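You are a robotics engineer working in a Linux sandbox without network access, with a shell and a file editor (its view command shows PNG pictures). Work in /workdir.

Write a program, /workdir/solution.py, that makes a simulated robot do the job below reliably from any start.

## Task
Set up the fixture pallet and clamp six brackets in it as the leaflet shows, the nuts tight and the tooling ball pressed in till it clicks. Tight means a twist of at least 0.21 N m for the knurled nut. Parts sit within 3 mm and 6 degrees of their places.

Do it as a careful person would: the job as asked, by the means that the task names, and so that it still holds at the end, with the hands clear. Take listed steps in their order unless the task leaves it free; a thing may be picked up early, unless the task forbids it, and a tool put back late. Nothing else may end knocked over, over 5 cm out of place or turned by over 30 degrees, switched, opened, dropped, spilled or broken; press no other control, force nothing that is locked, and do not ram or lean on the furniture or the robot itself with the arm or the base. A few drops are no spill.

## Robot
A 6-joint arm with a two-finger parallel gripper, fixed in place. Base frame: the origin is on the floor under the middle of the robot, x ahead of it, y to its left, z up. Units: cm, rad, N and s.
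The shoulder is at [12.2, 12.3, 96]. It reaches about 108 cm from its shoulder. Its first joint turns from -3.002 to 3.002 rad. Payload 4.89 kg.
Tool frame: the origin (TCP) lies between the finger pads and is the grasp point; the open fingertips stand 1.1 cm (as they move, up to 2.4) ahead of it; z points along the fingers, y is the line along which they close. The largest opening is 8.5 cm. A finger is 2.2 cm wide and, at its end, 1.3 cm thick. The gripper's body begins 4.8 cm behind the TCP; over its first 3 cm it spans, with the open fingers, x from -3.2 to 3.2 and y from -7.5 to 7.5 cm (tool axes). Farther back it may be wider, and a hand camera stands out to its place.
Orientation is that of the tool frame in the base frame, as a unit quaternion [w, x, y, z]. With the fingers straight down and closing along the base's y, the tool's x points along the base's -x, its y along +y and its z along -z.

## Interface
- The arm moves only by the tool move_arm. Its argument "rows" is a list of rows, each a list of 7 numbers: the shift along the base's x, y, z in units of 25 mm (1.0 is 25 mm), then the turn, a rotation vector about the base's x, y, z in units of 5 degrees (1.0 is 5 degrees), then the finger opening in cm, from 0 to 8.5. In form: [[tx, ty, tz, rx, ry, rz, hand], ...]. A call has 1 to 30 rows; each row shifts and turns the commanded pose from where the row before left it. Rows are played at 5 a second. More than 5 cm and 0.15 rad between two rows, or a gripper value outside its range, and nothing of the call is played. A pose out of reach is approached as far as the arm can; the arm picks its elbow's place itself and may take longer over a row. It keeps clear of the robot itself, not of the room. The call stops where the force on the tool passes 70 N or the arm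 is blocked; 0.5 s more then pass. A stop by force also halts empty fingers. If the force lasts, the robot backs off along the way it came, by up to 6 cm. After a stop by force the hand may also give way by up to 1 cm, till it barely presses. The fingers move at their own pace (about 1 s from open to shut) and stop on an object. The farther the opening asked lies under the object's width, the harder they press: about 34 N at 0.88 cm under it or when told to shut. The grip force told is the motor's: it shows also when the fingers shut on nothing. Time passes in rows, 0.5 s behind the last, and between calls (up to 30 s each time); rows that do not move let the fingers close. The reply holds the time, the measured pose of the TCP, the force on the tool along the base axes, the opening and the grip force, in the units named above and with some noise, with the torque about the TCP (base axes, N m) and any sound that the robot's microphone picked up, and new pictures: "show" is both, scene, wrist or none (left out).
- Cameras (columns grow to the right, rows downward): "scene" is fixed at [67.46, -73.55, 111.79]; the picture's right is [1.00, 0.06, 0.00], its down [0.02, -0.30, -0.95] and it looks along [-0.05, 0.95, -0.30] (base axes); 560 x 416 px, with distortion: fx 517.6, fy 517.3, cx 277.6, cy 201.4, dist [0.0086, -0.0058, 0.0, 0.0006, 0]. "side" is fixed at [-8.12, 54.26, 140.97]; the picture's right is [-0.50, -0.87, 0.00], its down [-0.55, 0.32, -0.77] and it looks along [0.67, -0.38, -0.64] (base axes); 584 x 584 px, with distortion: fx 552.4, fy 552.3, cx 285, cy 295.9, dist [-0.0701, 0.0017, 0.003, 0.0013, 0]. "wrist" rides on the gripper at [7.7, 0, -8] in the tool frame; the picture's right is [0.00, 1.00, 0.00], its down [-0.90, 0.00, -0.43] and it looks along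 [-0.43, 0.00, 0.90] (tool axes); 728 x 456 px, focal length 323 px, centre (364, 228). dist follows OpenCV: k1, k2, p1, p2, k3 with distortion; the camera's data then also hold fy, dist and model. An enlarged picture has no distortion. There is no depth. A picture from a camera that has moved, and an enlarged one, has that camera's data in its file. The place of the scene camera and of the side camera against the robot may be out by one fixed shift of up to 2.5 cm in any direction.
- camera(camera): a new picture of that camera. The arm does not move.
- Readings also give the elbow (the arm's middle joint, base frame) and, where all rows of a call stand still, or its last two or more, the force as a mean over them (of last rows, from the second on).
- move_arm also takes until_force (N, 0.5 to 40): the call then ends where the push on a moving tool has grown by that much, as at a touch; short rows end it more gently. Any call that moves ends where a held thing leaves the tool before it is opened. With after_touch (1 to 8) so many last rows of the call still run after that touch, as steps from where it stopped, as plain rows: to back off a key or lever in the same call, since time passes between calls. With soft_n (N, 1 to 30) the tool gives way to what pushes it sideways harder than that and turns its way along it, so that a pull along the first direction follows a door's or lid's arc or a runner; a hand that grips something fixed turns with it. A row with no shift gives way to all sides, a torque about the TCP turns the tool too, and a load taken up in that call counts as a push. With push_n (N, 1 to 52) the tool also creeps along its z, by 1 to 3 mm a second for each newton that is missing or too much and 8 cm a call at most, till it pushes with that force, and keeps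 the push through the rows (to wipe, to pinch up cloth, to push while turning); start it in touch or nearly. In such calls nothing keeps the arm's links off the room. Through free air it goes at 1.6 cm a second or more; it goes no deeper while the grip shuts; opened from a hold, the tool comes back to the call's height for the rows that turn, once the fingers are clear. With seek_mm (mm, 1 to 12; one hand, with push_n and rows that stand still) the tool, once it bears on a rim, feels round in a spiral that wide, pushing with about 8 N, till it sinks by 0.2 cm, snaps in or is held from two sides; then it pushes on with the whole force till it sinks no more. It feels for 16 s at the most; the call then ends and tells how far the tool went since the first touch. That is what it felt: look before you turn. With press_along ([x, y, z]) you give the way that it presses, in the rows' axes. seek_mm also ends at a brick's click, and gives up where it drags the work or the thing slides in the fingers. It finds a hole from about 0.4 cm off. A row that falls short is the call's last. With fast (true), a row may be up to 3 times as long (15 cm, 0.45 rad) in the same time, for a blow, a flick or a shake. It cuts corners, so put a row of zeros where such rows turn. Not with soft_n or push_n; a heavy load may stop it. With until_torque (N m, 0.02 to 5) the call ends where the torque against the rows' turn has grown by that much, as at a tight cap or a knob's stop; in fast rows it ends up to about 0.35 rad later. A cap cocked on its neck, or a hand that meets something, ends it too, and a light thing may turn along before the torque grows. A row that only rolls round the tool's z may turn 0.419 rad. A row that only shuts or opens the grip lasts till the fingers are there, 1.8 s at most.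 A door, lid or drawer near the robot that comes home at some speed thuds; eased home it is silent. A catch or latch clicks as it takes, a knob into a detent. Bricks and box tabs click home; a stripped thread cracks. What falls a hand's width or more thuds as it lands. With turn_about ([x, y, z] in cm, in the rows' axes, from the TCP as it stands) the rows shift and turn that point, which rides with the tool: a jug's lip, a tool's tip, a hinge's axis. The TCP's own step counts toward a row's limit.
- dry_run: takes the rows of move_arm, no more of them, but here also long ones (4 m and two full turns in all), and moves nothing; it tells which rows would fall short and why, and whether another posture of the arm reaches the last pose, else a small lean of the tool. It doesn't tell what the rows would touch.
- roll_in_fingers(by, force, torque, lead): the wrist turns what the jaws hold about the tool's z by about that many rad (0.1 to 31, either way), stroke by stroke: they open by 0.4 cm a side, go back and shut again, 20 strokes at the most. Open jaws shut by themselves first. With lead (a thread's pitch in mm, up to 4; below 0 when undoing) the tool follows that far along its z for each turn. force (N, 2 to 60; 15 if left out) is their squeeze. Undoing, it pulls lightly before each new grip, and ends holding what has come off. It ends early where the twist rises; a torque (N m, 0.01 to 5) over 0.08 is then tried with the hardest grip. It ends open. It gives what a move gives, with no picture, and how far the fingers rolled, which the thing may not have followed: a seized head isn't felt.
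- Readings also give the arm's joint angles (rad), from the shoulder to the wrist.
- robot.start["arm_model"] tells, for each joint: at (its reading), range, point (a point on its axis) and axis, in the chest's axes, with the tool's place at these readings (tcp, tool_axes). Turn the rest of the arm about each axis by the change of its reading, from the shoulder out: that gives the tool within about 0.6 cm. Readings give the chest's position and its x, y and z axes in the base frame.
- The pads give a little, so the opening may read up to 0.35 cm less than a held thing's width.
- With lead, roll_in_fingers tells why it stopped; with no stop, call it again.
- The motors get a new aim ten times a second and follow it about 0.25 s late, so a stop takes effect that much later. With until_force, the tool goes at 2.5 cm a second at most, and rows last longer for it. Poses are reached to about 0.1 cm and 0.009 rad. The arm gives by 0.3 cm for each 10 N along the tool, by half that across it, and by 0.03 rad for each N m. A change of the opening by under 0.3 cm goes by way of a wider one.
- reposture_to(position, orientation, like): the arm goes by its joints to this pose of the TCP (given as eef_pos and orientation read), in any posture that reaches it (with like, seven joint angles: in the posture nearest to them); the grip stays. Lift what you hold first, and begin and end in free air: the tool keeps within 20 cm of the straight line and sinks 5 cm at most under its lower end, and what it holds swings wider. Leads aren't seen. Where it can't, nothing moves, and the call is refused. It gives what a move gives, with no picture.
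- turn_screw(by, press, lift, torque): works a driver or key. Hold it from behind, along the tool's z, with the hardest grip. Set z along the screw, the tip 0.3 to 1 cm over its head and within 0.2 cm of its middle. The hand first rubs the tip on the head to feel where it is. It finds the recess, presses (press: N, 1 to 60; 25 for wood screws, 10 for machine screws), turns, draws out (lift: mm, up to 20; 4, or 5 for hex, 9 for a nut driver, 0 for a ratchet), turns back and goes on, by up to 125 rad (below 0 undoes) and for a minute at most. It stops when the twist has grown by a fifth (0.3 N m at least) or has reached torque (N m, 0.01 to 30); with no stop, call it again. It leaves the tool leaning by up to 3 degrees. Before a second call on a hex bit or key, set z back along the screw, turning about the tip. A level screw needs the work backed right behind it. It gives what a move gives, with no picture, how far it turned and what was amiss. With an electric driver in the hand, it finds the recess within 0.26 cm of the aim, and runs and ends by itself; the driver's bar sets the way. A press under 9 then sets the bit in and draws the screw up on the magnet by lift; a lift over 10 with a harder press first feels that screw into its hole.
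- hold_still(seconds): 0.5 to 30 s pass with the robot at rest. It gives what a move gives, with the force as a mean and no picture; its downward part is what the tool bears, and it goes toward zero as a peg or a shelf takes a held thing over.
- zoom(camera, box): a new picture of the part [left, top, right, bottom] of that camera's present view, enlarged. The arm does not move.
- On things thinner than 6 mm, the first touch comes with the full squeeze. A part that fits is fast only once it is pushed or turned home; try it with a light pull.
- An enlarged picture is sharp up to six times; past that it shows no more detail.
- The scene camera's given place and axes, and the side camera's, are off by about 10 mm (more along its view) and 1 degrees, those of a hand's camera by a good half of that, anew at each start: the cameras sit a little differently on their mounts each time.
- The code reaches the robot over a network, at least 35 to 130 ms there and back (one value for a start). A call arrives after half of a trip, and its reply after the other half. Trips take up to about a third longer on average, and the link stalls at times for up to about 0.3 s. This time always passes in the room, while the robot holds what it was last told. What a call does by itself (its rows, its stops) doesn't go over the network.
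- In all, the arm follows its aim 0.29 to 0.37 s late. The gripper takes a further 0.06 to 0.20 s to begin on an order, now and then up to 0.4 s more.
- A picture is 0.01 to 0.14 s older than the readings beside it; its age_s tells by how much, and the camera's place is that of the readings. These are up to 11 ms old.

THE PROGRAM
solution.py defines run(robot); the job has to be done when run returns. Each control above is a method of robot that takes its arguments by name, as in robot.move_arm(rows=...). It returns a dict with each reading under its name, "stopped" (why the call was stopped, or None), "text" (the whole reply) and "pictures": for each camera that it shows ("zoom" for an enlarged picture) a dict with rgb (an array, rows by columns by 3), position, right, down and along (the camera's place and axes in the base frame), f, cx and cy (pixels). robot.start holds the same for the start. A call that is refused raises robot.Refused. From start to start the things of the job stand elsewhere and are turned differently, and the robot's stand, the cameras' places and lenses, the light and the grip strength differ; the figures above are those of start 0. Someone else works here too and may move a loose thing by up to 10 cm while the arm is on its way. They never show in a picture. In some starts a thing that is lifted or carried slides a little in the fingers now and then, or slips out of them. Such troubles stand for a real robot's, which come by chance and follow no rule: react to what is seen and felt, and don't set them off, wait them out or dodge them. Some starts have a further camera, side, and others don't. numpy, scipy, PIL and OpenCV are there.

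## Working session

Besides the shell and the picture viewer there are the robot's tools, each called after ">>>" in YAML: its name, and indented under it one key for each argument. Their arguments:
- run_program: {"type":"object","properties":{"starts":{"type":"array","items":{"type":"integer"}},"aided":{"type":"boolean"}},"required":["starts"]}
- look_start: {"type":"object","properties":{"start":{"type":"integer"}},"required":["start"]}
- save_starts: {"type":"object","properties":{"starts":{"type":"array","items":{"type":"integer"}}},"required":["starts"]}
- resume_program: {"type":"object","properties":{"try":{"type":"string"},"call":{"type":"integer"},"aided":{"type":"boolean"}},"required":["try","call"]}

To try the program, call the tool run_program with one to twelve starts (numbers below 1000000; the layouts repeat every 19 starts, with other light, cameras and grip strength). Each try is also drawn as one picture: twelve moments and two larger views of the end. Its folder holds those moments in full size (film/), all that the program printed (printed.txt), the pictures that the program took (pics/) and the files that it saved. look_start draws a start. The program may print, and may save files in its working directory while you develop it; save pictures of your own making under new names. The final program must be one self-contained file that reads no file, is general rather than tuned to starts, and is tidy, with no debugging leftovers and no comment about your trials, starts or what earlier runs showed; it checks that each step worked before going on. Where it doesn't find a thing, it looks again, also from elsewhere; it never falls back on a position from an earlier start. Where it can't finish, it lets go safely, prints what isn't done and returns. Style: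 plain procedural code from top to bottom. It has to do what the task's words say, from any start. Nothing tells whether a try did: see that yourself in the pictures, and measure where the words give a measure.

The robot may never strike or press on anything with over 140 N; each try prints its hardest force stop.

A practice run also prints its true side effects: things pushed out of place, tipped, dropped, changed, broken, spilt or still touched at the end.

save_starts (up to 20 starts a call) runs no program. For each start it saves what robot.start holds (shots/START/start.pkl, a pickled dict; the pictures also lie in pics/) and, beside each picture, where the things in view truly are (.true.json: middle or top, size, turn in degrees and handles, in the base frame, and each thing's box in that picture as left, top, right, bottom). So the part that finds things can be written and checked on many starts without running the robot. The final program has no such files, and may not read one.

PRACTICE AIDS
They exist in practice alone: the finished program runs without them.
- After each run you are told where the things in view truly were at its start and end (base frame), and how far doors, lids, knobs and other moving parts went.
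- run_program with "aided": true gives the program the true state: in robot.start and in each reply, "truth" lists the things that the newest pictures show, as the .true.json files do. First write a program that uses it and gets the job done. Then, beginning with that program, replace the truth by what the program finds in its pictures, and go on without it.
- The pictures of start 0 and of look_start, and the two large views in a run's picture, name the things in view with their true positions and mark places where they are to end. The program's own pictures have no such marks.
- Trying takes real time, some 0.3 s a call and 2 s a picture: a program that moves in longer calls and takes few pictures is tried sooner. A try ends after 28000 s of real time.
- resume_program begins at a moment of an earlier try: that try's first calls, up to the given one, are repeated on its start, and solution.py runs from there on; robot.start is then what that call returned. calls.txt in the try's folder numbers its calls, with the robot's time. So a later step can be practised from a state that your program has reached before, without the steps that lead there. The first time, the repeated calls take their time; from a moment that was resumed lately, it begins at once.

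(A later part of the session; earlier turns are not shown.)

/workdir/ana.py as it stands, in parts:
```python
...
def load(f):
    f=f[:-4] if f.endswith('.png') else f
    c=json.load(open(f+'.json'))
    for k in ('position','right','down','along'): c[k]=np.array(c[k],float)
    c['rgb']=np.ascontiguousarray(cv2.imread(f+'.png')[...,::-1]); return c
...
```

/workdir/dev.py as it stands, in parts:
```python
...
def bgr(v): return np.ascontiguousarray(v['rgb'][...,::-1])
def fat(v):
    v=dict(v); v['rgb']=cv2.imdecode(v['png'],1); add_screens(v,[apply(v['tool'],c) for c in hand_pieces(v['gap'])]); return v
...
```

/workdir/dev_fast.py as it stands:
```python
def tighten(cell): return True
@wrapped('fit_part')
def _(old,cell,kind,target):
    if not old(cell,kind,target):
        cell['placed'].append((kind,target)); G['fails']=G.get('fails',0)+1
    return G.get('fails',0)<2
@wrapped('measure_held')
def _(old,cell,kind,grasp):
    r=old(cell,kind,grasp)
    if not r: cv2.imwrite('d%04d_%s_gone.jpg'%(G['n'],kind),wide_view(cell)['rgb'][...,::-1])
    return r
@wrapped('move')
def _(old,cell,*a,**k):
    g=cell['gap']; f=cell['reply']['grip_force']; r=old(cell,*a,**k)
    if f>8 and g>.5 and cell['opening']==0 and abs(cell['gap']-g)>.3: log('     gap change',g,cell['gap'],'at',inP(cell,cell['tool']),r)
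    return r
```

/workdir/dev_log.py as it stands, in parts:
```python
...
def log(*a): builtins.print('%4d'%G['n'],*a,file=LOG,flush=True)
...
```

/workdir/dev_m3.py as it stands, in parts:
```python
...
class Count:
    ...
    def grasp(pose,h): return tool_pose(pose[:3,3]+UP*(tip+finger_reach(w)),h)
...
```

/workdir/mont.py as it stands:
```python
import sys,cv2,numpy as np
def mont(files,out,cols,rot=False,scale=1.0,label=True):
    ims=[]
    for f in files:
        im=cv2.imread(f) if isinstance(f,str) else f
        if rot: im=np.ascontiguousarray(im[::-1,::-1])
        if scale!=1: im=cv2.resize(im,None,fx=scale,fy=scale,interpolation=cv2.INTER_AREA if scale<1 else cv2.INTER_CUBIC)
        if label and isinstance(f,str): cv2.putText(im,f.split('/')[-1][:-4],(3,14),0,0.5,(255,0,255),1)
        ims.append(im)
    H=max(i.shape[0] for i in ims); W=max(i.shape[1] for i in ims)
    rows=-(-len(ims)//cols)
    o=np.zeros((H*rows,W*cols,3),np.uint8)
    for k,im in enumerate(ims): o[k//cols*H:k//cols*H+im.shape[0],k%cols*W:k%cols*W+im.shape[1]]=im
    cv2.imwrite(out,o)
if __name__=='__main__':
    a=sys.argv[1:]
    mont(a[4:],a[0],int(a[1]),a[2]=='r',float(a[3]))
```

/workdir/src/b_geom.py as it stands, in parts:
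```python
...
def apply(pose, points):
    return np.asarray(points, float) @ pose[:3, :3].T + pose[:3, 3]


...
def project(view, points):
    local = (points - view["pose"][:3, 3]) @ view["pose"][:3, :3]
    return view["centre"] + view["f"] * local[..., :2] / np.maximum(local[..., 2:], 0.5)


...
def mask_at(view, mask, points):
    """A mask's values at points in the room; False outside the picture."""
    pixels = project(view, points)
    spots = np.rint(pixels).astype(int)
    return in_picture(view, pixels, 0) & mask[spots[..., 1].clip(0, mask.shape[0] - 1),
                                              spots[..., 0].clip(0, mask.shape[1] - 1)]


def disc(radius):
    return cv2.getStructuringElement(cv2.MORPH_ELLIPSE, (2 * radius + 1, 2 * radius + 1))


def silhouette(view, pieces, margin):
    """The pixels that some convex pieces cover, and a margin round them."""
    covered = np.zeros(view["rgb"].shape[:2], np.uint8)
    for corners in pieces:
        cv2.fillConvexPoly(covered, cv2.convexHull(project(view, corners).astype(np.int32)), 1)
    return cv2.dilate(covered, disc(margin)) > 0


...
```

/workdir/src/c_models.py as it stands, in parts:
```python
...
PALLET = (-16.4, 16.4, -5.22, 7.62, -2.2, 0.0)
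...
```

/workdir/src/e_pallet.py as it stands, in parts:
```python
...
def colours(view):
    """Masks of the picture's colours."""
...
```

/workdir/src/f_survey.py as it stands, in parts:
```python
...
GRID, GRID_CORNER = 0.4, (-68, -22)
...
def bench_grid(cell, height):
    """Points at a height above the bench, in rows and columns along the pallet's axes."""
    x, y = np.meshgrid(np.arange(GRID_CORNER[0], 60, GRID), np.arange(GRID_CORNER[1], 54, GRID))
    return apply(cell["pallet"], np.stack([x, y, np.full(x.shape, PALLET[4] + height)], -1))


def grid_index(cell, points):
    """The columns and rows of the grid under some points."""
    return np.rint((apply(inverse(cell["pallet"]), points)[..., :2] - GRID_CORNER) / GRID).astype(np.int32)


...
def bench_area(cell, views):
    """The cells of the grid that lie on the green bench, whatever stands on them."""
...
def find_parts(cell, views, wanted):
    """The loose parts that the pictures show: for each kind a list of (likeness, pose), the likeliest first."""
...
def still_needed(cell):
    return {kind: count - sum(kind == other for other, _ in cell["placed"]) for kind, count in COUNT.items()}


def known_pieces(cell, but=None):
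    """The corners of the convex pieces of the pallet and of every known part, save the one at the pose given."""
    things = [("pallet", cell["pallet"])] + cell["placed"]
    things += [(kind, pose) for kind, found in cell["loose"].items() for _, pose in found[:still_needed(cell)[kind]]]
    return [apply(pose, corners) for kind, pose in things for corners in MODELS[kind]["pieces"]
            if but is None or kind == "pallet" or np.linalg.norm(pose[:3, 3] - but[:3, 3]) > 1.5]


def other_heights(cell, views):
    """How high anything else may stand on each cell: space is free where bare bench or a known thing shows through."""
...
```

```bash
cd /workdir; cat > ev.sh <<'EOF'
#!/bin/bash
# events of a run: ev.sh 017
for d in runs/$1_start*; do echo "#### $d $(tail -1 $d/log.txt)"; awk '/== /{part=$3} /SLID|GONE|NOT THERE|!!|FAILED|None|False gap|gap change|Error|set_down|NOTE/{ if($0 !~ /heard: snap/) print substr($0,1,'${2:-130}') " <" part ">"}' $d/log.txt; done
EOF
chmod +x ev.sh; ./ev.sh 017 | sed 's/  */ /g'
```

```text
#### runs/017_start20 492 END real 1047
 142 pick -> None gap 7.32 <bracket>
 170 held 0.90 [-0.25 0.06 0.22 0.08 -1.73 0.11] SLID <bracket>
 174 set_down -> [-40.4 21.2 -2.2 -64.77] gap 7.33 <bracket>
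 263 set_down -> [ 17.2 22.4 -2.2 -127.48] gap 4.24 <strap>
 328 held 0.88 [-0.02 0.02 0.08 0.04 4.27 0.04] SLID <washer>
 332 set_down -> [20.8 17.6 -2.2 43.23] gap 3.89 <washer>
 438 set_down -> [19.6 24.8 -2.2 46.36] gap 4.45 <nut>
 484 held 0.65 [-0.12 0.07 0.37 0.42 3.01 -0.01] SLID <ball>
#### runs/017_start21 352 END real 834
 36 set_down -> None gap 1.65 <nest>
 53 !! move_arm None ['heard: thud'] [72.62, 47.87, 83.09] 3.19 [0.3, -0.7, 1.1] <nest>
 114 pick -> None gap 3.18 <nest>
 132 look nest NOT THERE [-32.37 21.3 -2.18 73.61] <nest>
 132 pick -> None gap 3.2 <nest>
 132 FAILED nest <nest>
 217 set_down -> [-10.4 15.2 -2.2 28.57] gap 7.36 <bracket>
 234 seat None 0.15 <bracket>
 263 insert -> False gap 5.73 <bracket>
 269 set_down -> [ 6.4 15.2 -2.2 3.57] gap 7.36 <bracket>
 285 insert -> False gap 5.74 <bracket>
 291 set_down -> [ 6.4 15.2 -2.2 3.79] gap 7.38 <bracket>
 304 insert -> False gap 5.74 <bracket>
 310 set_down -> [ 6.4 15.2 -2.2 3.73] gap 7.36 <bracket>
 324 insert -> False gap 5.74 <bracket>
 330 set_down -> [ 6.4 15.2 -2.2 3.84] gap 7.37 <bracket>
 345 insert -> False gap 5.76 <bracket>
 351 set_down -> [ 6.4 15.2 -2.2 3.72] gap 7.36 <bracket>
 351 FAILED bracket <bracket>
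#### runs/017_start22 109 END real 376
 38 pick -> None gap 3.19 <nest>
 54 plan nest [ 31.42 37.71 -2.2 130.94] None <nest>
 54 pick -> None gap 0.0 <nest>
 73 plan nest [ 31.32 37.71 -2.2 130.88] None <nest>
 73 pick -> None gap 3.2 <nest>
 73 FAILED nest <nest>
 89 plan nest [ 31.45 37.72 -2.2 130.96] None <nest>
 89 pick -> None gap 0.0 <nest>
 108 plan nest [ 31.32 37.71 -2.2 130.85] None <nest>
 108 pick -> None gap 3.2 <nest>
 108 FAILED nest <nest>
#### runs/017_start25 428 END real 1051
 37 !! move_arm stopped in row 14: the held thing left the tool; the commanded pose is now the measured one [] [52.06, 43.03 <nest>
 37 gap change 1.65 0.0 at [ -5.11 6.45 12.24 -55.97] stopped in row 14: the held thing left the tool; the commanded pose <nest>
 37 insert -> False gap 0.0 <nest>
 40 seat None 0.00 <nest>
 120 held 0.87 [-0.02 0.11 0.53 -1.76 -0.73 0.15] SLID <bracket>
 179 !! move_arm stopped in row 3: the held thing left the tool; the commanded pose is now the measured one [] [35.4, 52.12, <bracket>
 179 gap change 5.77 0.0 at [ -23.32 1.13 4.77 -177.04] stopped in row 3: the held thing left the tool; the commanded p <bracket>
 180 held GONE gap 0.0 <bracket>
 181 insert -> False gap 0.0 <bracket>
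 184 seat None 0.00 <bracket>
 275 set_down -> [ 12.4 16.4 -2.2 147.02] gap 4.28 <strap>
 329 held 0.90 [-0.03 -0.01 -0.01 0.04 3.44 -0.11] SLID <washer>
 333 set_down -> [32.8 -2.8 -2.2 38.23] gap 3.91 <washer>
 378 set_down -> [19.6 27.2 -2.2 57.15] gap 4.51 <nut>
#### runs/017_start26 514 END real 1235
 76 !! move_arm stopped in row 3: the held thing left the tool; the commanded pose is now the measured one [] [78.15, 30.2, <nest>
 76 insert -> False gap 0.01 <nest>
 79 seat None 0.00 <nest>
 125 set_down -> [-41.6 29.6 -2.2 135.76] gap 7.32 <bracket>
 155 set_down -> [-11.6 16.4 -2.2 -25.25] gap 2.34 <bracket>
 182 held 0.91 [ 0.02 -0.03 0.34 1. -0.62 -0.25] SLID <bracket>
 216 held 0.75 [-0.01 0.05 0.36 -0.74 -0.31 0.59] SLID <bracket>
 235 held 0.84 [-0.08 0.16 0.45 -1.19 -3.4 1.16] SLID <bracket>
 239 set_down -> [ -11.6 20. -2.2 -112.14] gap 7.3 <bracket>
 252 set_down -> [ -11.6 20. -2.2 -111.57] gap 7.33 <bracket>
 265 set_down -> [ -11.6 20. -2.2 -111.04] gap 7.29 <bracket>
 279 set_down -> [ -11.6 20. -2.2 -111.21] gap 7.32 <bracket>
 293 set_down -> [ -11.6 20. -2.2 -111.16] gap 7.32 <bracket>
 306 set_down -> [ -11.6 20. -2.2 -111.14] gap 7.3 <bracket>
 319 set_down -> [ -11.6 20. -2.2 -110.79] gap 7.32 <bracket>
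 335 set_down -> [ -11.6 20. -2.2 -110.81] gap 7.33 <bracket>
 335 FAILED bracket <bracket>
 416 set_down -> [ 16. 15.2 -2.2 112.23] gap 3.91 <washer>
 440 held 0.87 [ 0. 0.03 -0.07 0.03 3.03 -0.07] SLID <washer>
 444 set_down -> [32.8 -2.8 -2.2 47.41] gap 3.88 <washer>
 467 pick -> None gap 3.87 <washer>
 493 pick -> None gap 3.88 <washer>
 495 look washer NOT THERE [-48.26 1.75 -1.42 45.19] <washer>
 495 pick -> None gap 3.88 <washer>
 513 look washer NOT THERE [-56.66 12.19 -2.2 45.19] <washer>
 513 pick -> None gap 3.86 <washer>
 513 FAILED washer <washer>
#### runs/017_start27 366 END real 873
 36 !! move_arm stopped in row 13: the held thing left the tool; the commanded pose is now the measured one [] [43.41, 43.56 <nest>
 36 gap change 1.66 0.0 at [-16.59 10.72 12.16 -80.97] stopped in row 13: the held thing left the tool; the commanded pose <nest>
 36 insert -> False gap 0.0 <nest>
 39 seat None 0.00 <nest>
 57 look nest NOT THERE [ 4.84 18.47 -2.2 86.54] <nest>
 57 pick -> None gap 3.2 <nest>
 114 look nest NOT THERE [-18.13 16.13 -2.14 101.25] <nest>
 114 pick -> None gap 3.25 <nest>
 132 look nest NOT THERE [-18.2 16.03 -2.2 102.77] <nest>
 132 pick -> None gap 3.21 <nest>
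 150 look nest NOT THERE [-18.14 16.14 -1.99 99.64] <nest>
 150 pick -> None gap 3.19 <nest>
 150 FAILED nest <nest>
 166 set_down -> [-42.8 30.8 -2.2 -71.46] gap 7.27 <bracket>
 235 !! move_arm stopped in row 3: the held thing left the tool; the commanded pose is now the measured one [] [24.24, 46.06, <bracket>
 235 gap change 5.76 0.01 at [-31.93 -1.05 4.76 0.87] stopped in row 3: the held thing left the tool; the commanded pose <bracket>
 236 held GONE gap 0.01 <bracket>
 237 insert -> False gap 0.01 <bracket>
 240 seat None 0.02 <bracket>
 271 seat None 0.09 <bracket>
 301 held 0.87 [ 0.02 -0.01 -0.81 0.04 0.01 0.06] SLID <bracket>
 301 insert -> False gap 5.76 <bracket>
 307 set_down -> [ 7.6 15.2 -2.2 4.95] gap 7.36 <bracket>
 320 held 0.84 [ 0.03 -0.05 -0.74 0.76 -0.25 -0.53] SLID <bracket>
 320 insert -> False gap 5.75 <bracket>
 326 set_down -> [ 7.6 15.2 -2.2 5.53] gap 7.38 <bracket>
 340 held 0.84 [ 0.01 -0.05 -0.95 0.32 -0.48 -0.28] SLID <bracket>
 340 insert -> False gap 5.76 <bracket>
 346 set_down -> [ 7.6 15.2 -2.2 5.18] gap 7.35 <bracket>
 359 held 0.88 [-0.01 -0.03 -0.29 0.45 -0.12 -0.27] SLID <bracket>
 359 insert -> False gap 5.77 <bracket>
 365 set_down -> [ 7.6 15.2 -2.2 5.43] gap 7.29 <bracket>
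 365 FAILED bracket <bracket>
#### runs/017_start28 388 END real 859
 190 set_down -> [ -36.8 26. -2.2 -110.78] gap 2.3 <bracket>
 321 set_down -> [19.6 22.4 -2.2 49.93] gap 4.43 <nut>
 380 held 0.70 [-0.1 0. 0.38 -0.1 3.36 -0.13] SLID <ball>
#### runs/017_start29 553 END real 1248
 76 pick -> None gap 3.18 <nest>
 175 set_down -> [ -11.6 15.2 -2.2 -122.54] gap 2.29 <bracket>
 213 look bracket NOT THERE [-59.26 12.61 -2.18 88.85] <bracket>
 213 pick -> None gap 7.28 <bracket>
 216 look bracket NOT THERE [ 18.46 38.2 -2.2 -166.28] <bracket>
 216 pick -> None gap 7.28 <bracket>
 216 plan bracket [-63.02 48.2 -2.14 179.85] None <bracket>
 216 pick -> None gap 7.28 <bracket>
 219 look bracket NOT THERE [ 3.42 35.35 -2.2 94.68] <bracket>
 219 pick -> None gap 7.28 <bracket>
 237 look bracket NOT THERE [-59.33 12.57 -2.2 88.94] <bracket>
 237 pick -> None gap 7.26 <bracket>
 279 pick -> None gap 8.47 <strap>
 315 set_down -> [ -6.8 16.4 -2.2 117.97] gap 8.53 <strap>
 427 set_down -> [ 24.4 5.6 -2.2 -54.24] gap 4.43 <nut>
 429 look nut NOT THERE [ 24.4 5.6 -2.2 -54.24] <nut>
 429 pick -> None gap 4.43 <nut>
 476 set_down -> [19.6 24.8 -2.2 46.32] gap 4.46 <nut>
 492 look nut NOT THERE [24.27 5.7 -2.03 45.09] <nut>
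 492 pick -> None gap 4.5 <nut>
 514 pick -> None gap 4.44 <nut>
 536 pick -> None gap 4.48 <nut>
 536 FAILED nut <nut>
 545 held 0.71 [-0.11 0.04 0.31 0.08 2.84 -0.02] SLID <ball>
#### runs/017_start30 490 END real 1167
 58 gap change 1.66 0.92 at [ -0.24 18.8 4.64 -112.12] None <nest>
 59 !! move_arm stopped in row 3: the held thing left the tool; the commanded pose is now the measured one [] [64.23, 34.16, <nest>
 59 insert -> False gap 0.0 <nest>
 62 seat None 0.00 <nest>
 150 set_down -> [-39.2 32. -2.2 79.02] gap 7.29 <bracket>
 227 pick -> None gap 2.3 <bracket>
 253 pick -> None gap 2.32 <bracket>
 275 pick -> None gap 7.37 <bracket>
 275 FAILED bracket <bracket>
 309 set_down -> [ 8.8 16.4 -2.2 -154.53] gap 8.5 <strap>
 332 pick -> None gap 3.49 <strap>
 364 set_down -> [32.8 -2.8 -2.2 76.81] gap 4.28 <strap>
 432 held 0.92 [ 0.04 -0.02 -0.05 0.11 -5.74 -0.06] SLID <washer>
 446 pick -> None gap 3.86 <washer>
 471 pick -> None gap 3.87 <washer>
 489 look washer NOT THERE [-59.16 12.49 -2.2 45.03] <washer>
 489 pick -> None gap 4.48 <washer>
 489 FAILED washer <washer>
#### runs/017_start32 395 END real 926
 202 set_down -> [ 13.6 16.4 -2.2 108.8] gap 8.49 <strap>
 333 set_down -> [20.8 17.6 -2.2 10.08] gap 4.46 <nut>
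 377 set_down -> [22. 18.8 -2.2 39.96] gap 3.06 <ball>
#### runs/017_start33 438 END real 903
 128 set_down -> [-40.4 24.8 -2.2 -17.32] gap 7.38 <bracket>
 168 set_down -> [-39.2 24.8 -2.2 26.01] gap 2.27 <bracket>
 425 held 0.72 [-0.16 0.04 0.38 -0.08 3.11 0.03] SLID <ball>
#### runs/017_start34 447 END real 966
 213 pick -> None gap 3.47 <strap>
 310 set_down -> [14.8 14. -2.2 97.04] gap 3.9 <washer>
 340 !! move_arm stopped in row 5: the arm was blocked (forearm on something outside); the commanded pose is now the measured <nut>
 342 set_down -> [ 8.8 22.4 -2.2 -92.12] gap 4.53 <nut>
 375 set_down -> [18.4 18.8 -2.2 66.14] gap 4.42 <nut>
 406 set_down -> [20.8 17.6 -2.2 49.38] gap 4.42 <nut>
 437 held 0.72 [-0.02 0.07 0.31 -0.22 3.44 -0.04] SLID <ball>
```

```bash
cd /workdir; cat > lg.sh <<'EOF'
#!/bin/bash
# lg.sh run start from to
awk -v a=$3 -v b=$4 '$1+0>=a && $1+0<=b' runs/$1_start$2/log.txt | grep -v '^ *[0-9]*     [a-z]* 0\.' | sed 's/  */ /g' | cut -c1-${5:-170}
EOF
chmod +x lg.sh; ./lg.sh 017 21 28 56; echo; ./lg.sh 017 22 28 54; echo; ./lg.sh 017 20 134 170; echo;  ./lg.sh 017 30 218 276; echo;  ./lg.sh 017 30 324 364; echo;  ./lg.sh 017 30 438 472; echo; ./lg.sh 017 26 226 256;  ./lg.sh 017 26 458 494
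```

```text
 28 SURVEY 28s
 28 == nest [-9.6 0. 0. 0. ] sim 40 real 91
 28 plan nest [ 33.66 24.36 -2.2 -166.87] cost 2.36 fit False open 3.2 lean 20 posture [2.63 0.33]
 30 look nest [ 33.63 24.39 -2.2 -166.9 ] 0.94 moved [ 0. 0.04 -0. -0.03] 
 30 plan nest [ 33.63 24.39 -2.2 -166.9 ] cost 2.36 fit False open 3.2 lean 20 posture [2.61 0.33]
 36 set_down -> None gap 1.65
 52 SURVEY 14s
 53 !! move_arm None ['heard: thud'] [72.62, 47.87, 83.09] 3.19 [0.3, -0.7, 1.1]
 54 look nest [ 1.08 19.28 -2.2 -178.73] 0.96 moved [-0.06 0. -0. 0.02] 

 28 SURVEY 27s
 28 == nest [-9.6 0. 0. 0. ] sim 43 real 96
 30 look nest [ -11.41 16.82 -2.2 -176.58] 0.95 moved [-0.11 -0.08 -0. 0.12] 
 38 pick -> None gap 3.19
 54 SURVEY 21s
 54 plan nest [ 31.42 37.71 -2.2 130.94] None
 54 pick -> None gap 0.0

 135 look bracket [-21.91 23.39 -2.2 -38.41] 0.79 moved [ -0. 0.04 -0. -179.73] [0.96, 0.43]
 142 pick -> None gap 7.32
 158 SURVEY 8s
 158 plan bracket [-41.42 21.72 -2.09 116.06] cost 2.94 fit False open 7.3 lean 30 posture [28.11 -0.39]
 160 look bracket [-41.39 21.67 -2.2 -64.18] 0.70 moved [ -0.02 -0.05 -0.11 179.75] [0.51, 0.13]
 160 plan bracket [-41.39 21.67 -2.2 -64.18] cost 2.94 fit False open 7.3 lean 30 posture [28.18 -0.39]
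 170 held 0.90 [-0.25 0.06 0.22 0.08 -1.73 0.11] SLID

 220 look bracket [-42.55 21.48 -2.2 -63.33] 0.87 moved [ 0.01 0.03 -0.02 179.85] [0.91, 0.91]
 220 plan bracket [-42.55 21.48 -2.2 -63.33] cost 3.21 fit False open 2.3 lean 30 posture [17.3 -2.09]
 227 pick -> None gap 2.3
 243 SURVEY 6s
 243 plan bracket [-42.53 21.47 -2.18 116.7 ] cost 3.34 fit False open 2.3 lean 40 posture [15.85 0.95]
 245 look bracket [-42.57 21.43 -2.2 116.34] 0.88 moved [-0.05 0. -0.02 -0.36] [0.72, 0.72]
 245 plan bracket [-42.57 21.43 -2.2 116.34] cost 3.34 fit False open 2.3 lean 40 posture [15.99 0.95]
 253 pick -> None gap 2.32
 269 SURVEY 10s
 269 plan bracket [-42.54 21.44 -2.2 116.62] cost 3.42 fit True open 7.3 lean 0 posture [20.09 -0.29]
 271 look bracket [-42.54 21.45 -2.2 116.55] 0.94 moved [ 0.01 0.01 -0. -0.07] [0.83, 0.36]
 271 plan bracket [-42.54 21.45 -2.2 116.55] cost 3.41 fit True open 7.3 lean 0 posture [20.08 -0.29]
 275 pick -> None gap 7.37
 275 FAILED bracket
 275 == strap [-9.6 -0. 3.8 -0. ] sim 471 real 680

 325 seat [-0. -0.01 -0.05 0. 0. -0.14] 0.78
 325 == strap [ 9.6 0. 3.8 -0. ] sim 557 real 787
 325 plan strap [29.16 -1.57 -2.2 79.79] cost 0.78 fit True open 3.5 lean 0 posture [28.26 -0.83]
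 327 look strap [29.16 -1.53 -2.2 79.8 ] 0.95 moved [0.03 0.03 0. 0.01] 
 327 plan strap [29.16 -1.53 -2.2 79.8 ] cost 0.78 fit True open 3.5 lean 0 posture [28.23 -0.83]
 332 pick -> None gap 3.49
 348 SURVEY 4s
 348 plan strap [29.17 -1.57 -2.2 80. ] cost 2.66 fit False open 4.3 lean 10 posture [32. 2.26]
 351 look strap [29.14 -1.54 -2.2 79.78] 0.93 moved [-0. 0.05 0. -0.22] 
 351 plan strap [29.14 -1.54 -2.2 79.78] cost 2.67 fit False open 4.3 lean 10 posture [32.02 2.26]
 360 held 0.94 [ 0. 0.03 -0.04 -0. 0.86 0.01] 
 364 set_down -> [32.8 -2.8 -2.2 76.81] gap 4.28

 439 seat [ 0.03 -0.07 -0.24 0. 0. 0. ] 0.80
 439 plan washer [ 9.67 -0.02 4.76 90. ] cost 0.44 fit True open 3.9 lean 0 posture [38.19 -0.78]
 441 look washer [ 9.64 0.03 4.75 90. ] 0.81 moved [ 0.02 0.05 -0.01 0. ] 
 441 plan washer [ 9.64 0.03 4.75 90. ] cost 0.43 fit True open 3.9 lean 0 posture [38.16 -0.78]
 446 pick -> None gap 3.86
 462 SURVEY 6s
 464 look washer [27.61 22.39 -1.5 45.03] 0.55 moved [ 0.06 -0.02 -0.01 0. ] 
 471 pick -> None gap 3.87

 235 held 0.84 [-0.08 0.16 0.45 -1.19 -3.4 1.16] SLID
 239 set_down -> [ -11.6 20. -2.2 -112.14] gap 7.3
 239 plan bracket [ -11.6 20. -2.2 -112.14] cost 2.21 fit False open 7.3 lean 10 posture [25.06 0.2 ]
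 241 look bracket [ -11.59 19.87 -2.2 -111.56] 0.84 moved [-0.08 -0.1 -0. 0.58] [0.93, 0.32]
 241 plan bracket [ -11.59 19.87 -2.2 -111.56] cost 2.18 fit False open 7.3 lean 10 posture [25.21 0.19]
 248 held 0.86 [-0.1 0.05 0.06 0.04 -1.24 0.06] 
 252 set_down -> [ -11.6 20. -2.2 -111.57] gap 7.33
 252 plan bracket [ -11.6 20. -2.2 -111.57] cost 2.18 fit False open 7.3 lean 10 posture [25.08 0.19]
 254 look bracket [ -11.64 19.94 -2.2 -111.01] 0.83 moved [-0.07 -0.01 -0. 0.56] [0.93, 0.27]
 254 plan bracket [ -11.64 19.94 -2.2 -111.01] cost 2.18 fit False open 7.3 lean 10 posture [25.15 0.18]
 460 seat [ 0.01 -0.05 -0.23 0. 0. 0. ] 0.69
 460 plan washer [ 9.64 -0.02 4.77 90. ] cost 0.45 fit True open 3.9 lean 0 posture [35.96 0.02]
 462 look washer [ 9.63 0. 4.76 90. ] 0.80 moved [ 0.01 0.03 -0.01 0. ] 
 462 plan washer [ 9.63 0. 4.76 90. ] cost 0.40 fit True open 3.9 lean 0 posture [35.94 0.02]
 467 pick -> None gap 3.87
 483 SURVEY 9s
 485 look washer [27.62 22.52 -1.55 45.19] 0.60 moved [ 0.16 -0.07 -0.01 0. ] 
 493 pick -> None gap 3.88
 493 plan washer [-48.26 1.75 -1.42 45.19] cost 3.40 fit True open 3.9 lean 0 posture [28.33 0.05]
```

```bash
cd /workdir; ./lg.sh 017 29 66 77; ./lg.sh 017 29 270 280;  ./lg.sh 017 29 410 430; ./lg.sh 017 29 505 515; ./lg.sh 017 34 205 213; ./lg.sh 017 34 328 343; ls runs/017_start29/d00[67]* runs/017_start29/d027* runs/017_start29/d042* runs/017_start34/d020* | grep jpg | xargs -n1 basename | xargs; sed -n 28,39p runs/017_start22/calls.txt | xargs
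```

```text
 67 seat [ 0.02 0.02 -0.09 0. 0. -0.16] 0.96
 67 == nest [9.6 0. 0. 0. ] sim 114 real 182
 69 look nest [-0.65 14.36 -2.2 74.88] 0.92 moved [ 0.03 0.03 -0. 0.06] 
 76 pick -> None gap 3.18
 270 seat [ 0.03 0. -0.07 0. 0. -0.04] 0.90
 270 == strap [-9.6 0. 3.8 0. ] sim 475 real 639
 270 plan strap [ -6.27 -8.42 -2.2 156.29] cost 3.38 fit False open 8.5 lean 38 posture [61.79 -0.3 ]
 272 look strap [ -6.29 -8.43 -2.2 156.66] 0.74 moved [-0.02 0. -0. 0.37] 
 272 plan strap [ -6.29 -8.43 -2.2 156.66] cost 3.38 fit False open 8.5 lean 38 posture [61.84 -0.3 ]
 279 pick -> None gap 8.47
 410 lower 8 False from [0.02 0.03] to [0.02 0.06 0.38 0.07 0.01 0.17] [0.6, -0.5, -0.3]
 413 seat [ 0.01 -0.02 -0.06 0. 0. -0. ] 0.92
 413 == nut [-9.6 0. 5.6 90. ] sim 716 real 926
 413 plan nut [35. -6.19 -2.2 45.09] cost 2.60 fit False open 4.5 lean 30 posture [15.29 1.86]
 415 look nut [34.94 -6.1 -2.2 45.09] 0.90 moved [ 0.02 0.11 -0. 0. ] 
 415 plan nut [34.94 -6.1 -2.2 45.09] cost 2.60 fit False open 4.5 lean 30 posture [15.28 1.86]
 423 held 0.81 [-0.14 0.05 0.1 -0.02 0.04 0.18] 
 427 set_down -> [ 24.4 5.6 -2.2 -54.24] gap 4.43
 429 look nut NOT THERE [ 24.4 5.6 -2.2 -54.24] 
 429 pick -> None gap 4.43
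 508 SURVEY 2s
 508 plan nut [24.3 5.68 -1.84 45.09] cost 3.40 fit True open 4.5 lean 0 posture [18.96 0.08]
 510 look nut [24.47 5.78 -1.73 45.09] 0.55 moved [ 0.2 -0.05 0.1 -0. ] 
 510 plan nut [24.47 5.78 -1.73 45.09] cost 3.40 fit True open 4.5 lean 0 posture [18.75 0.08]
 514 pick -> None gap 4.44
 207 seat [ 0. 0.01 -0.05 0. 0. 0.25] 0.92
 207 == strap [-0. 0. 3.8 0. ] sim 345 real 470
 207 plan strap [ 26.72 14.77 -2.2 -167.15] cost 0.78 fit True open 3.5 lean 0 posture [4.51 0.67]
 209 look strap [ 26.71 14.77 -2.2 -167.09] 0.94 moved [-0.01 0.01 -0. 0.06] 
 209 plan strap [ 26.71 14.77 -2.2 -167.09] cost 0.78 fit True open 3.5 lean 0 posture [4.52 0.67]
 213 pick -> None gap 3.47
 330 look nut [33.36 31.56 -2.2 45.02] 0.76 moved [-0.06 -0.01 0. -0. ] 
 330 plan nut [33.36 31.56 -2.2 45.02] cost 6.10 fit False open 4.5 lean 50 posture [2.1 2.82]
 338 held 0.53 [-0.04 0.06 0.12 0.04 -0.39 -0.04] 
 340 !! move_arm stopped in row 5: the arm was blocked (forearm on something outside); the commanded pose is now the measured one [] [82.95, 39.68, 79.26] 2.9 [-0.2, 0.1,
 342 set_down -> [ 8.8 22.4 -2.2 -92.12] gap 4.53
d0063_nest_held.jpg d0067_nest_seat.jpg d0069_nest_look.jpg d0270_bracket_seat.jpg d0272_strap_look.jpg d0423_nut_held.jpg d0429_nut_look.jpg d0207_strap_seat.jpg d0209_strap_look.jpg
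28 42.7 s camera 29 65.5 s move_arm 30 65.7 s zoom 31 67.1 s move_arm 32 69.5 s move_arm 33 71.0 s move_arm 34 72.2 s move_arm 35 73.3 s move_arm 36 75.0 s move_arm 37 77.0 s move_arm 38 78.8 s move_arm 39 81.9 s move_arm
```

```bash
cd /workdir; R=runs/017_start; python3 mont.py /tmp/m.png 4 n 0.55 ${R}22/d0030*.jpg ${R}20/d0135*.jpg ${R}30/d0220*.jpg ${R}30/d0271*.jpg ${R}30/d0327*.jpg ${R}29/d0069*.jpg ${R}29/d0272*.jpg ${R}29/d0429*.jpg ${R}34/d0209*.jpg ${R}27/d0114*.jpg ${R}21/d0132*.jpg ${R}30/d0464*.jpg
```

```text
(no output)
```

View /tmp/m.png

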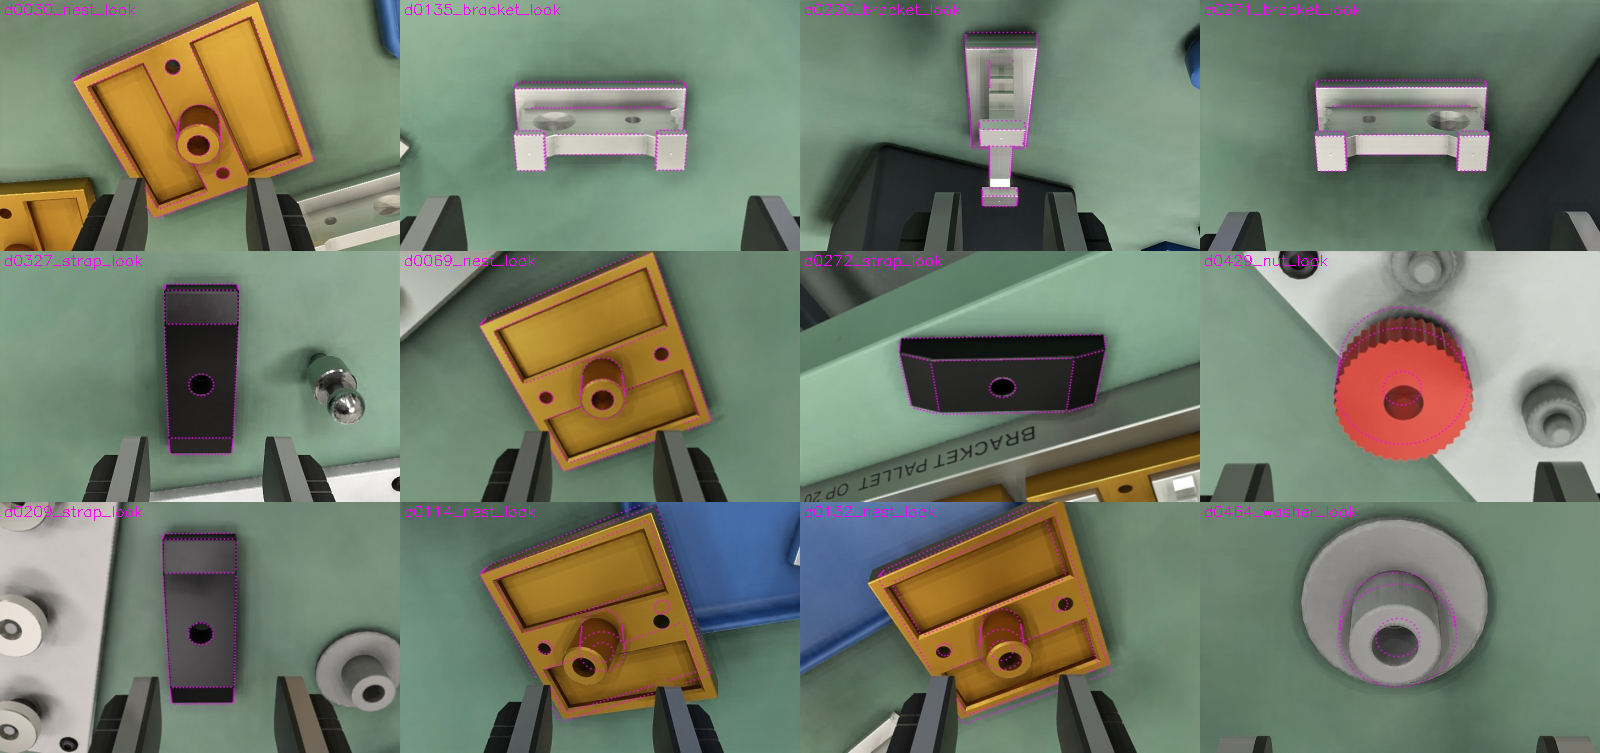

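```bash
cd /workdir
cat >> dev.py <<'EOF'
def load_survey(f):
    s=pickle.load(open(f,'rb')); return s['cell'],[fat(v) for v in s['views']]
def topview(cell,views,z=0.0,k=3):
    x,y=np.meshgrid(np.arange(GRID_CORNER[0],60,GRID/k)-GRID*(k-1)/2/k,np.arange(GRID_CORNER[1],54,GRID/k)-GRID*(k-1)/2/k)
    P=apply(cell['pallet'],np.stack([x,y,np.full(x.shape,PALLET[4]+z)],-1)); best=np.full(x.shape,9e9); im=np.zeros(x.shape+(3,),np.uint8)
    for v in views:
        d=np.hypot(*np.moveaxis(P-v['pose'][:3,3],-1,0)[:2]); ok=mask_at(v,v['clear'],P)&(d<best)
        c=cv2.remap(bgr(v),project(v,P).astype(np.float32),None,cv2.INTER_LINEAR); im[ok]=c[ok]; best[ok]=d[ok]
    return im
def heat(h,k=3,shape=None):
    c=cv2.applyColorMap((np.sqrt(np.clip(h/16,0,1))*255).astype(np.uint8),cv2.COLORMAP_JET); c[h==0]=0
    return cv2.resize(c,None,fx=k,fy=k,interpolation=cv2.INTER_NEAREST)
EOF
cat > t14.py <<'EOF'
from dev import *
import time
def other2(cell, views):
    pieces, area = known_pieces(cell), bench_area(cell, views)
    filled = np.maximum.accumulate(area.any(1)[:, None] | (area > 0), 0)
    heights, levels = np.zeros(area.shape, np.float32), (0.2, 0.7, 1.3, 2, 3, 4, 5.5, 7, 9, 12, 16, 22)
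    for level, above in zip(levels, levels[1:]):
        lower = [c for c in pieces if c[:, 2].max() < cell["bench"] + level]
        for view in views:
            through = (colours(view)["bare"] | silhouette(view, lower, 4)) & view["clear"]
            filled[filled] = ~mask_at(view, through, bench_grid(cell, level)[filled])
        heights[filled] = above
    foot=np.zeros(area.shape,np.uint8)
    for c in pieces: cv2.fillConvexPoly(foot, cv2.convexHull(grid_index(cell, c)), 1)
    heights[cv2.dilate(foot,disc(2))>0]=0
    return cv2.morphologyEx(heights, cv2.MORPH_OPEN, np.ones((2, 2), np.uint8))
rows=[]
for f in ('runs/017_start30/survey1.pkl','runs/017_start34/survey1.pkl'):
    cell,views=load_survey(f); cell['loose']=find_parts(cell,views,still_needed(cell))
    t=topview(cell,views); a=heat(other_heights(cell,views)); t0=time.time(); b=heat(other2(cell,views)); print(time.time()-t0)
    t=t[:a.shape[0],:a.shape[1]]
    rows.append(np.hstack([np.where(x.any(-1,keepdims=True),(0.35*t+0.65*x).astype(np.uint8),t)[::-1][30:-20,30:-110] for x in (a,b)]))
cv2.imwrite('/tmp/m.png',np.vstack(rows)); print(cell['arm'])
import pickle; s=pickle.load(open('shots/0/start.pkl','rb')); am=s['arm_model']
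for k in ('at','range','point','axis'): print(k,np.array(am[k]).round(2).tolist())
print(am['tcp'])
EOF
python3 t14.py
```

```text
1.6917684078216553
1.7701482772827148
{'axis': array([6., 0., 0.]), 'offset': np.float64(13.409878000000003), 'limbs': np.float64(81.68760001925918), 'wrist': np.float64(9.999903845109099), 'hand': np.float64(24.203784), 'roll': 3.05433}
at [-0.47, -0.01, 0.0, 1.72, 1.71, 1.57, -0.47]
range [[-2.97, 2.97], [-1.66, 1.95], [0.0, 0.0], [0.03, 2.86], [-1.15, 4.76], [-2.97, 2.97], [-3.05, 3.05]]
point [[6.0, 0.0, 0.0], [12.2, 12.33, 0.0], [12.2, 12.33, 0.0], [5.85, 0.86, 42.5], [40.55, -16.6, 37.26], [46.26, -5.26, 37.26], [55.2, -9.76, 27.26]]
axis [[0.0, 0.0, 1.0], [0.45, 0.89, 0.0], [0.0, 0.0, 0.0], [0.45, 0.89, 0.0], [-0.45, -0.89, 0.0], [-0.89, 0.45, -0.0], [0.0, 0.0, -1.0]]
[55.2, -9.76, 13.06]
```

View /tmp/m.png

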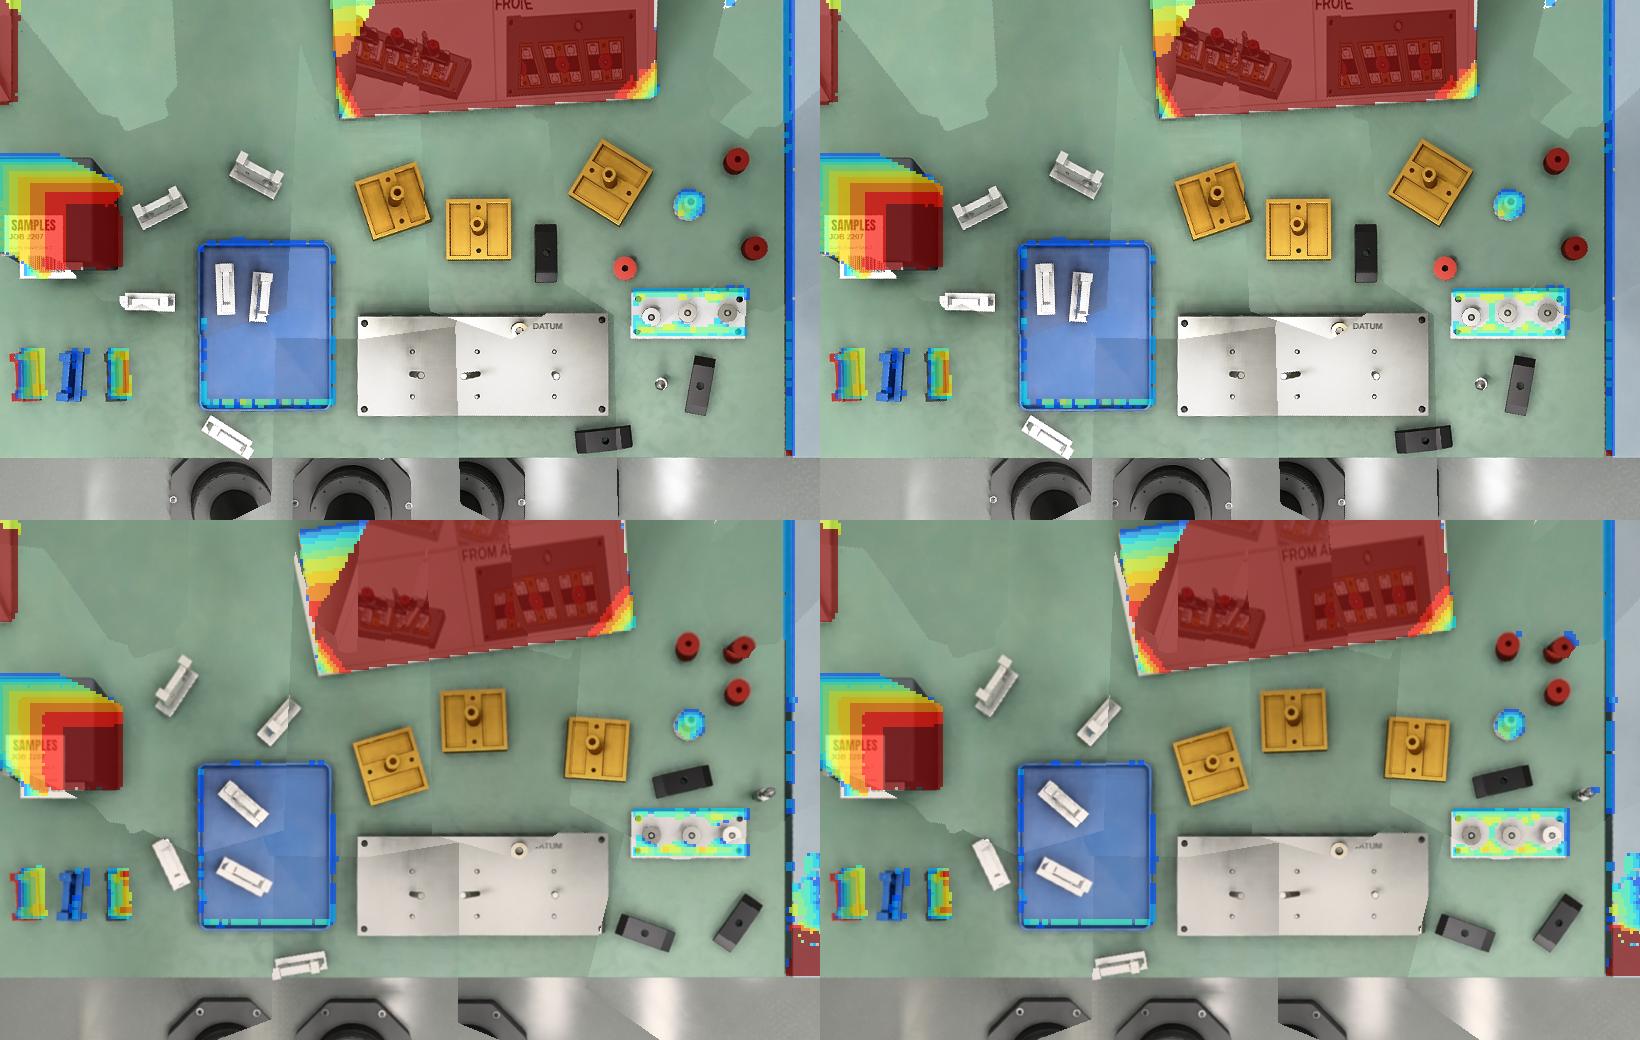

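```bash
cd /workdir; grep -h -A9 '== ball' runs/017_start*/log.txt | grep 'held\|lower\|snap\|seat' | sed 's/move_arm.*\[.heard/heard/; s/  */ /g' | cut -c1-120; python3 mont.py /tmp/m.png 3 n 0.7 $(ls runs/017_start{20,28,33,25,32}/d*ball_held.jpg | head -6)
```

```text
 484 held 0.65 [-0.12 0.07 0.37 0.42 3.01 -0.01] SLID
 487 lower 8 True from [-0.06 -0.04] to [ 0.04 0.11 0.14 0.07 0.01 -0. ] [1.0, 0.1, -1.7]
 488 !! heard: snap'] [65.7, 21.42, 80.46] 1.57 [0.5, 0.2, 0.5]
 491 seat [-0.01 0.01 -0.14 0. 0. -0. ] 0.78
 420 held 0.74 [-0.1 -0.01 0.23 0.13 2.55 -0.07] 
 423 lower 8 True from [ 0.02 -0.08] to [ 0.05 -0. 0.28 -0.05 0.26 0.07] [0.9, 0.7, -0.8]
 424 !! heard: snap'] [58.65, 35.64, 80.29] 1.62 [2.2, 1.1, -0.7]
 427 seat [-0. -0.01 -0.07 0. 0. 0. ] 0.77
 380 held 0.70 [-0.1 0. 0.38 -0.1 3.36 -0.13] SLID
 383 lower 8 True from [0.03 0.02] to [ 0.09 0.03 0.17 -0. -0.18 -0.25] [0.4, 0.8, -1.5]
 384 !! heard: snap'] [65.66, 28.47, 80.39] 1.57 [1.4, 0.2, 0.0]
 387 seat [ 0. -0.01 -0.04 0. 0. -0. ] 0.69
 545 held 0.71 [-0.11 0.04 0.31 0.08 2.84 -0.02] SLID
 547 lower 8 True from [-0.01 0.01] to [ 0.02 0.09 0.27 0.19 -0.5 0.08] [3.4, 2.0, -2.2]
 549 !! heard: snap'] [65.7, 21.44, 80.23] 1.54 [-0.2, 4.7, 18.9]
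 552 seat [-0.03 0.02 -0.03 0. 0. 0. ] 0.71
 373 held 0.72 [ 0.06 0.02 0.06 0.16 1.01 -0.18] 
 386 held 0.74 [-0.04 -0.01 0.2 0.37 2.45 -0.08] 
 390 lower 8 True from [-0.04 0.01] to [ 0.02 -0.04 0.35 -0.19 -0.17 0.1 ] [0.9, 0.1, -1.1]
 391 !! heard: snap'] [69.27, 17.91, 80.34] 1.59 [2.1, 1.0, 0.4]
 425 held 0.72 [-0.16 0.04 0.38 -0.08 3.11 0.03] SLID
 432 lower 8 True from [ 0.02 -0.06] to [ 0.04 0.1 0.19 0.24 -0.16 0.22] [0.0, -0.4, -0.1]
 434 !! heard: snap'] [55.07, 17.89, 80.31] 1.59 [1.4, -0.4, 0.0]
 437 seat [-0.02 0.01 -0.03 0. 0. 0. ] 0.76
 437 held 0.72 [-0.02 0.07 0.31 -0.22 3.44 -0.04] SLID
 442 lower 8 True from [-0.05 -0.02] to [ 0.04 0.06 0.19 -0.01 0.08 0.03] [-0.3, 1.0, -2.7]
 443 !! heard: snap'] [69.26, 32.08, 80.42] 1.59 [-0.2, 0.8, 0.1]
 446 seat [ 0. -0.01 -0.09 0. 0. -0. ] 0.70
```

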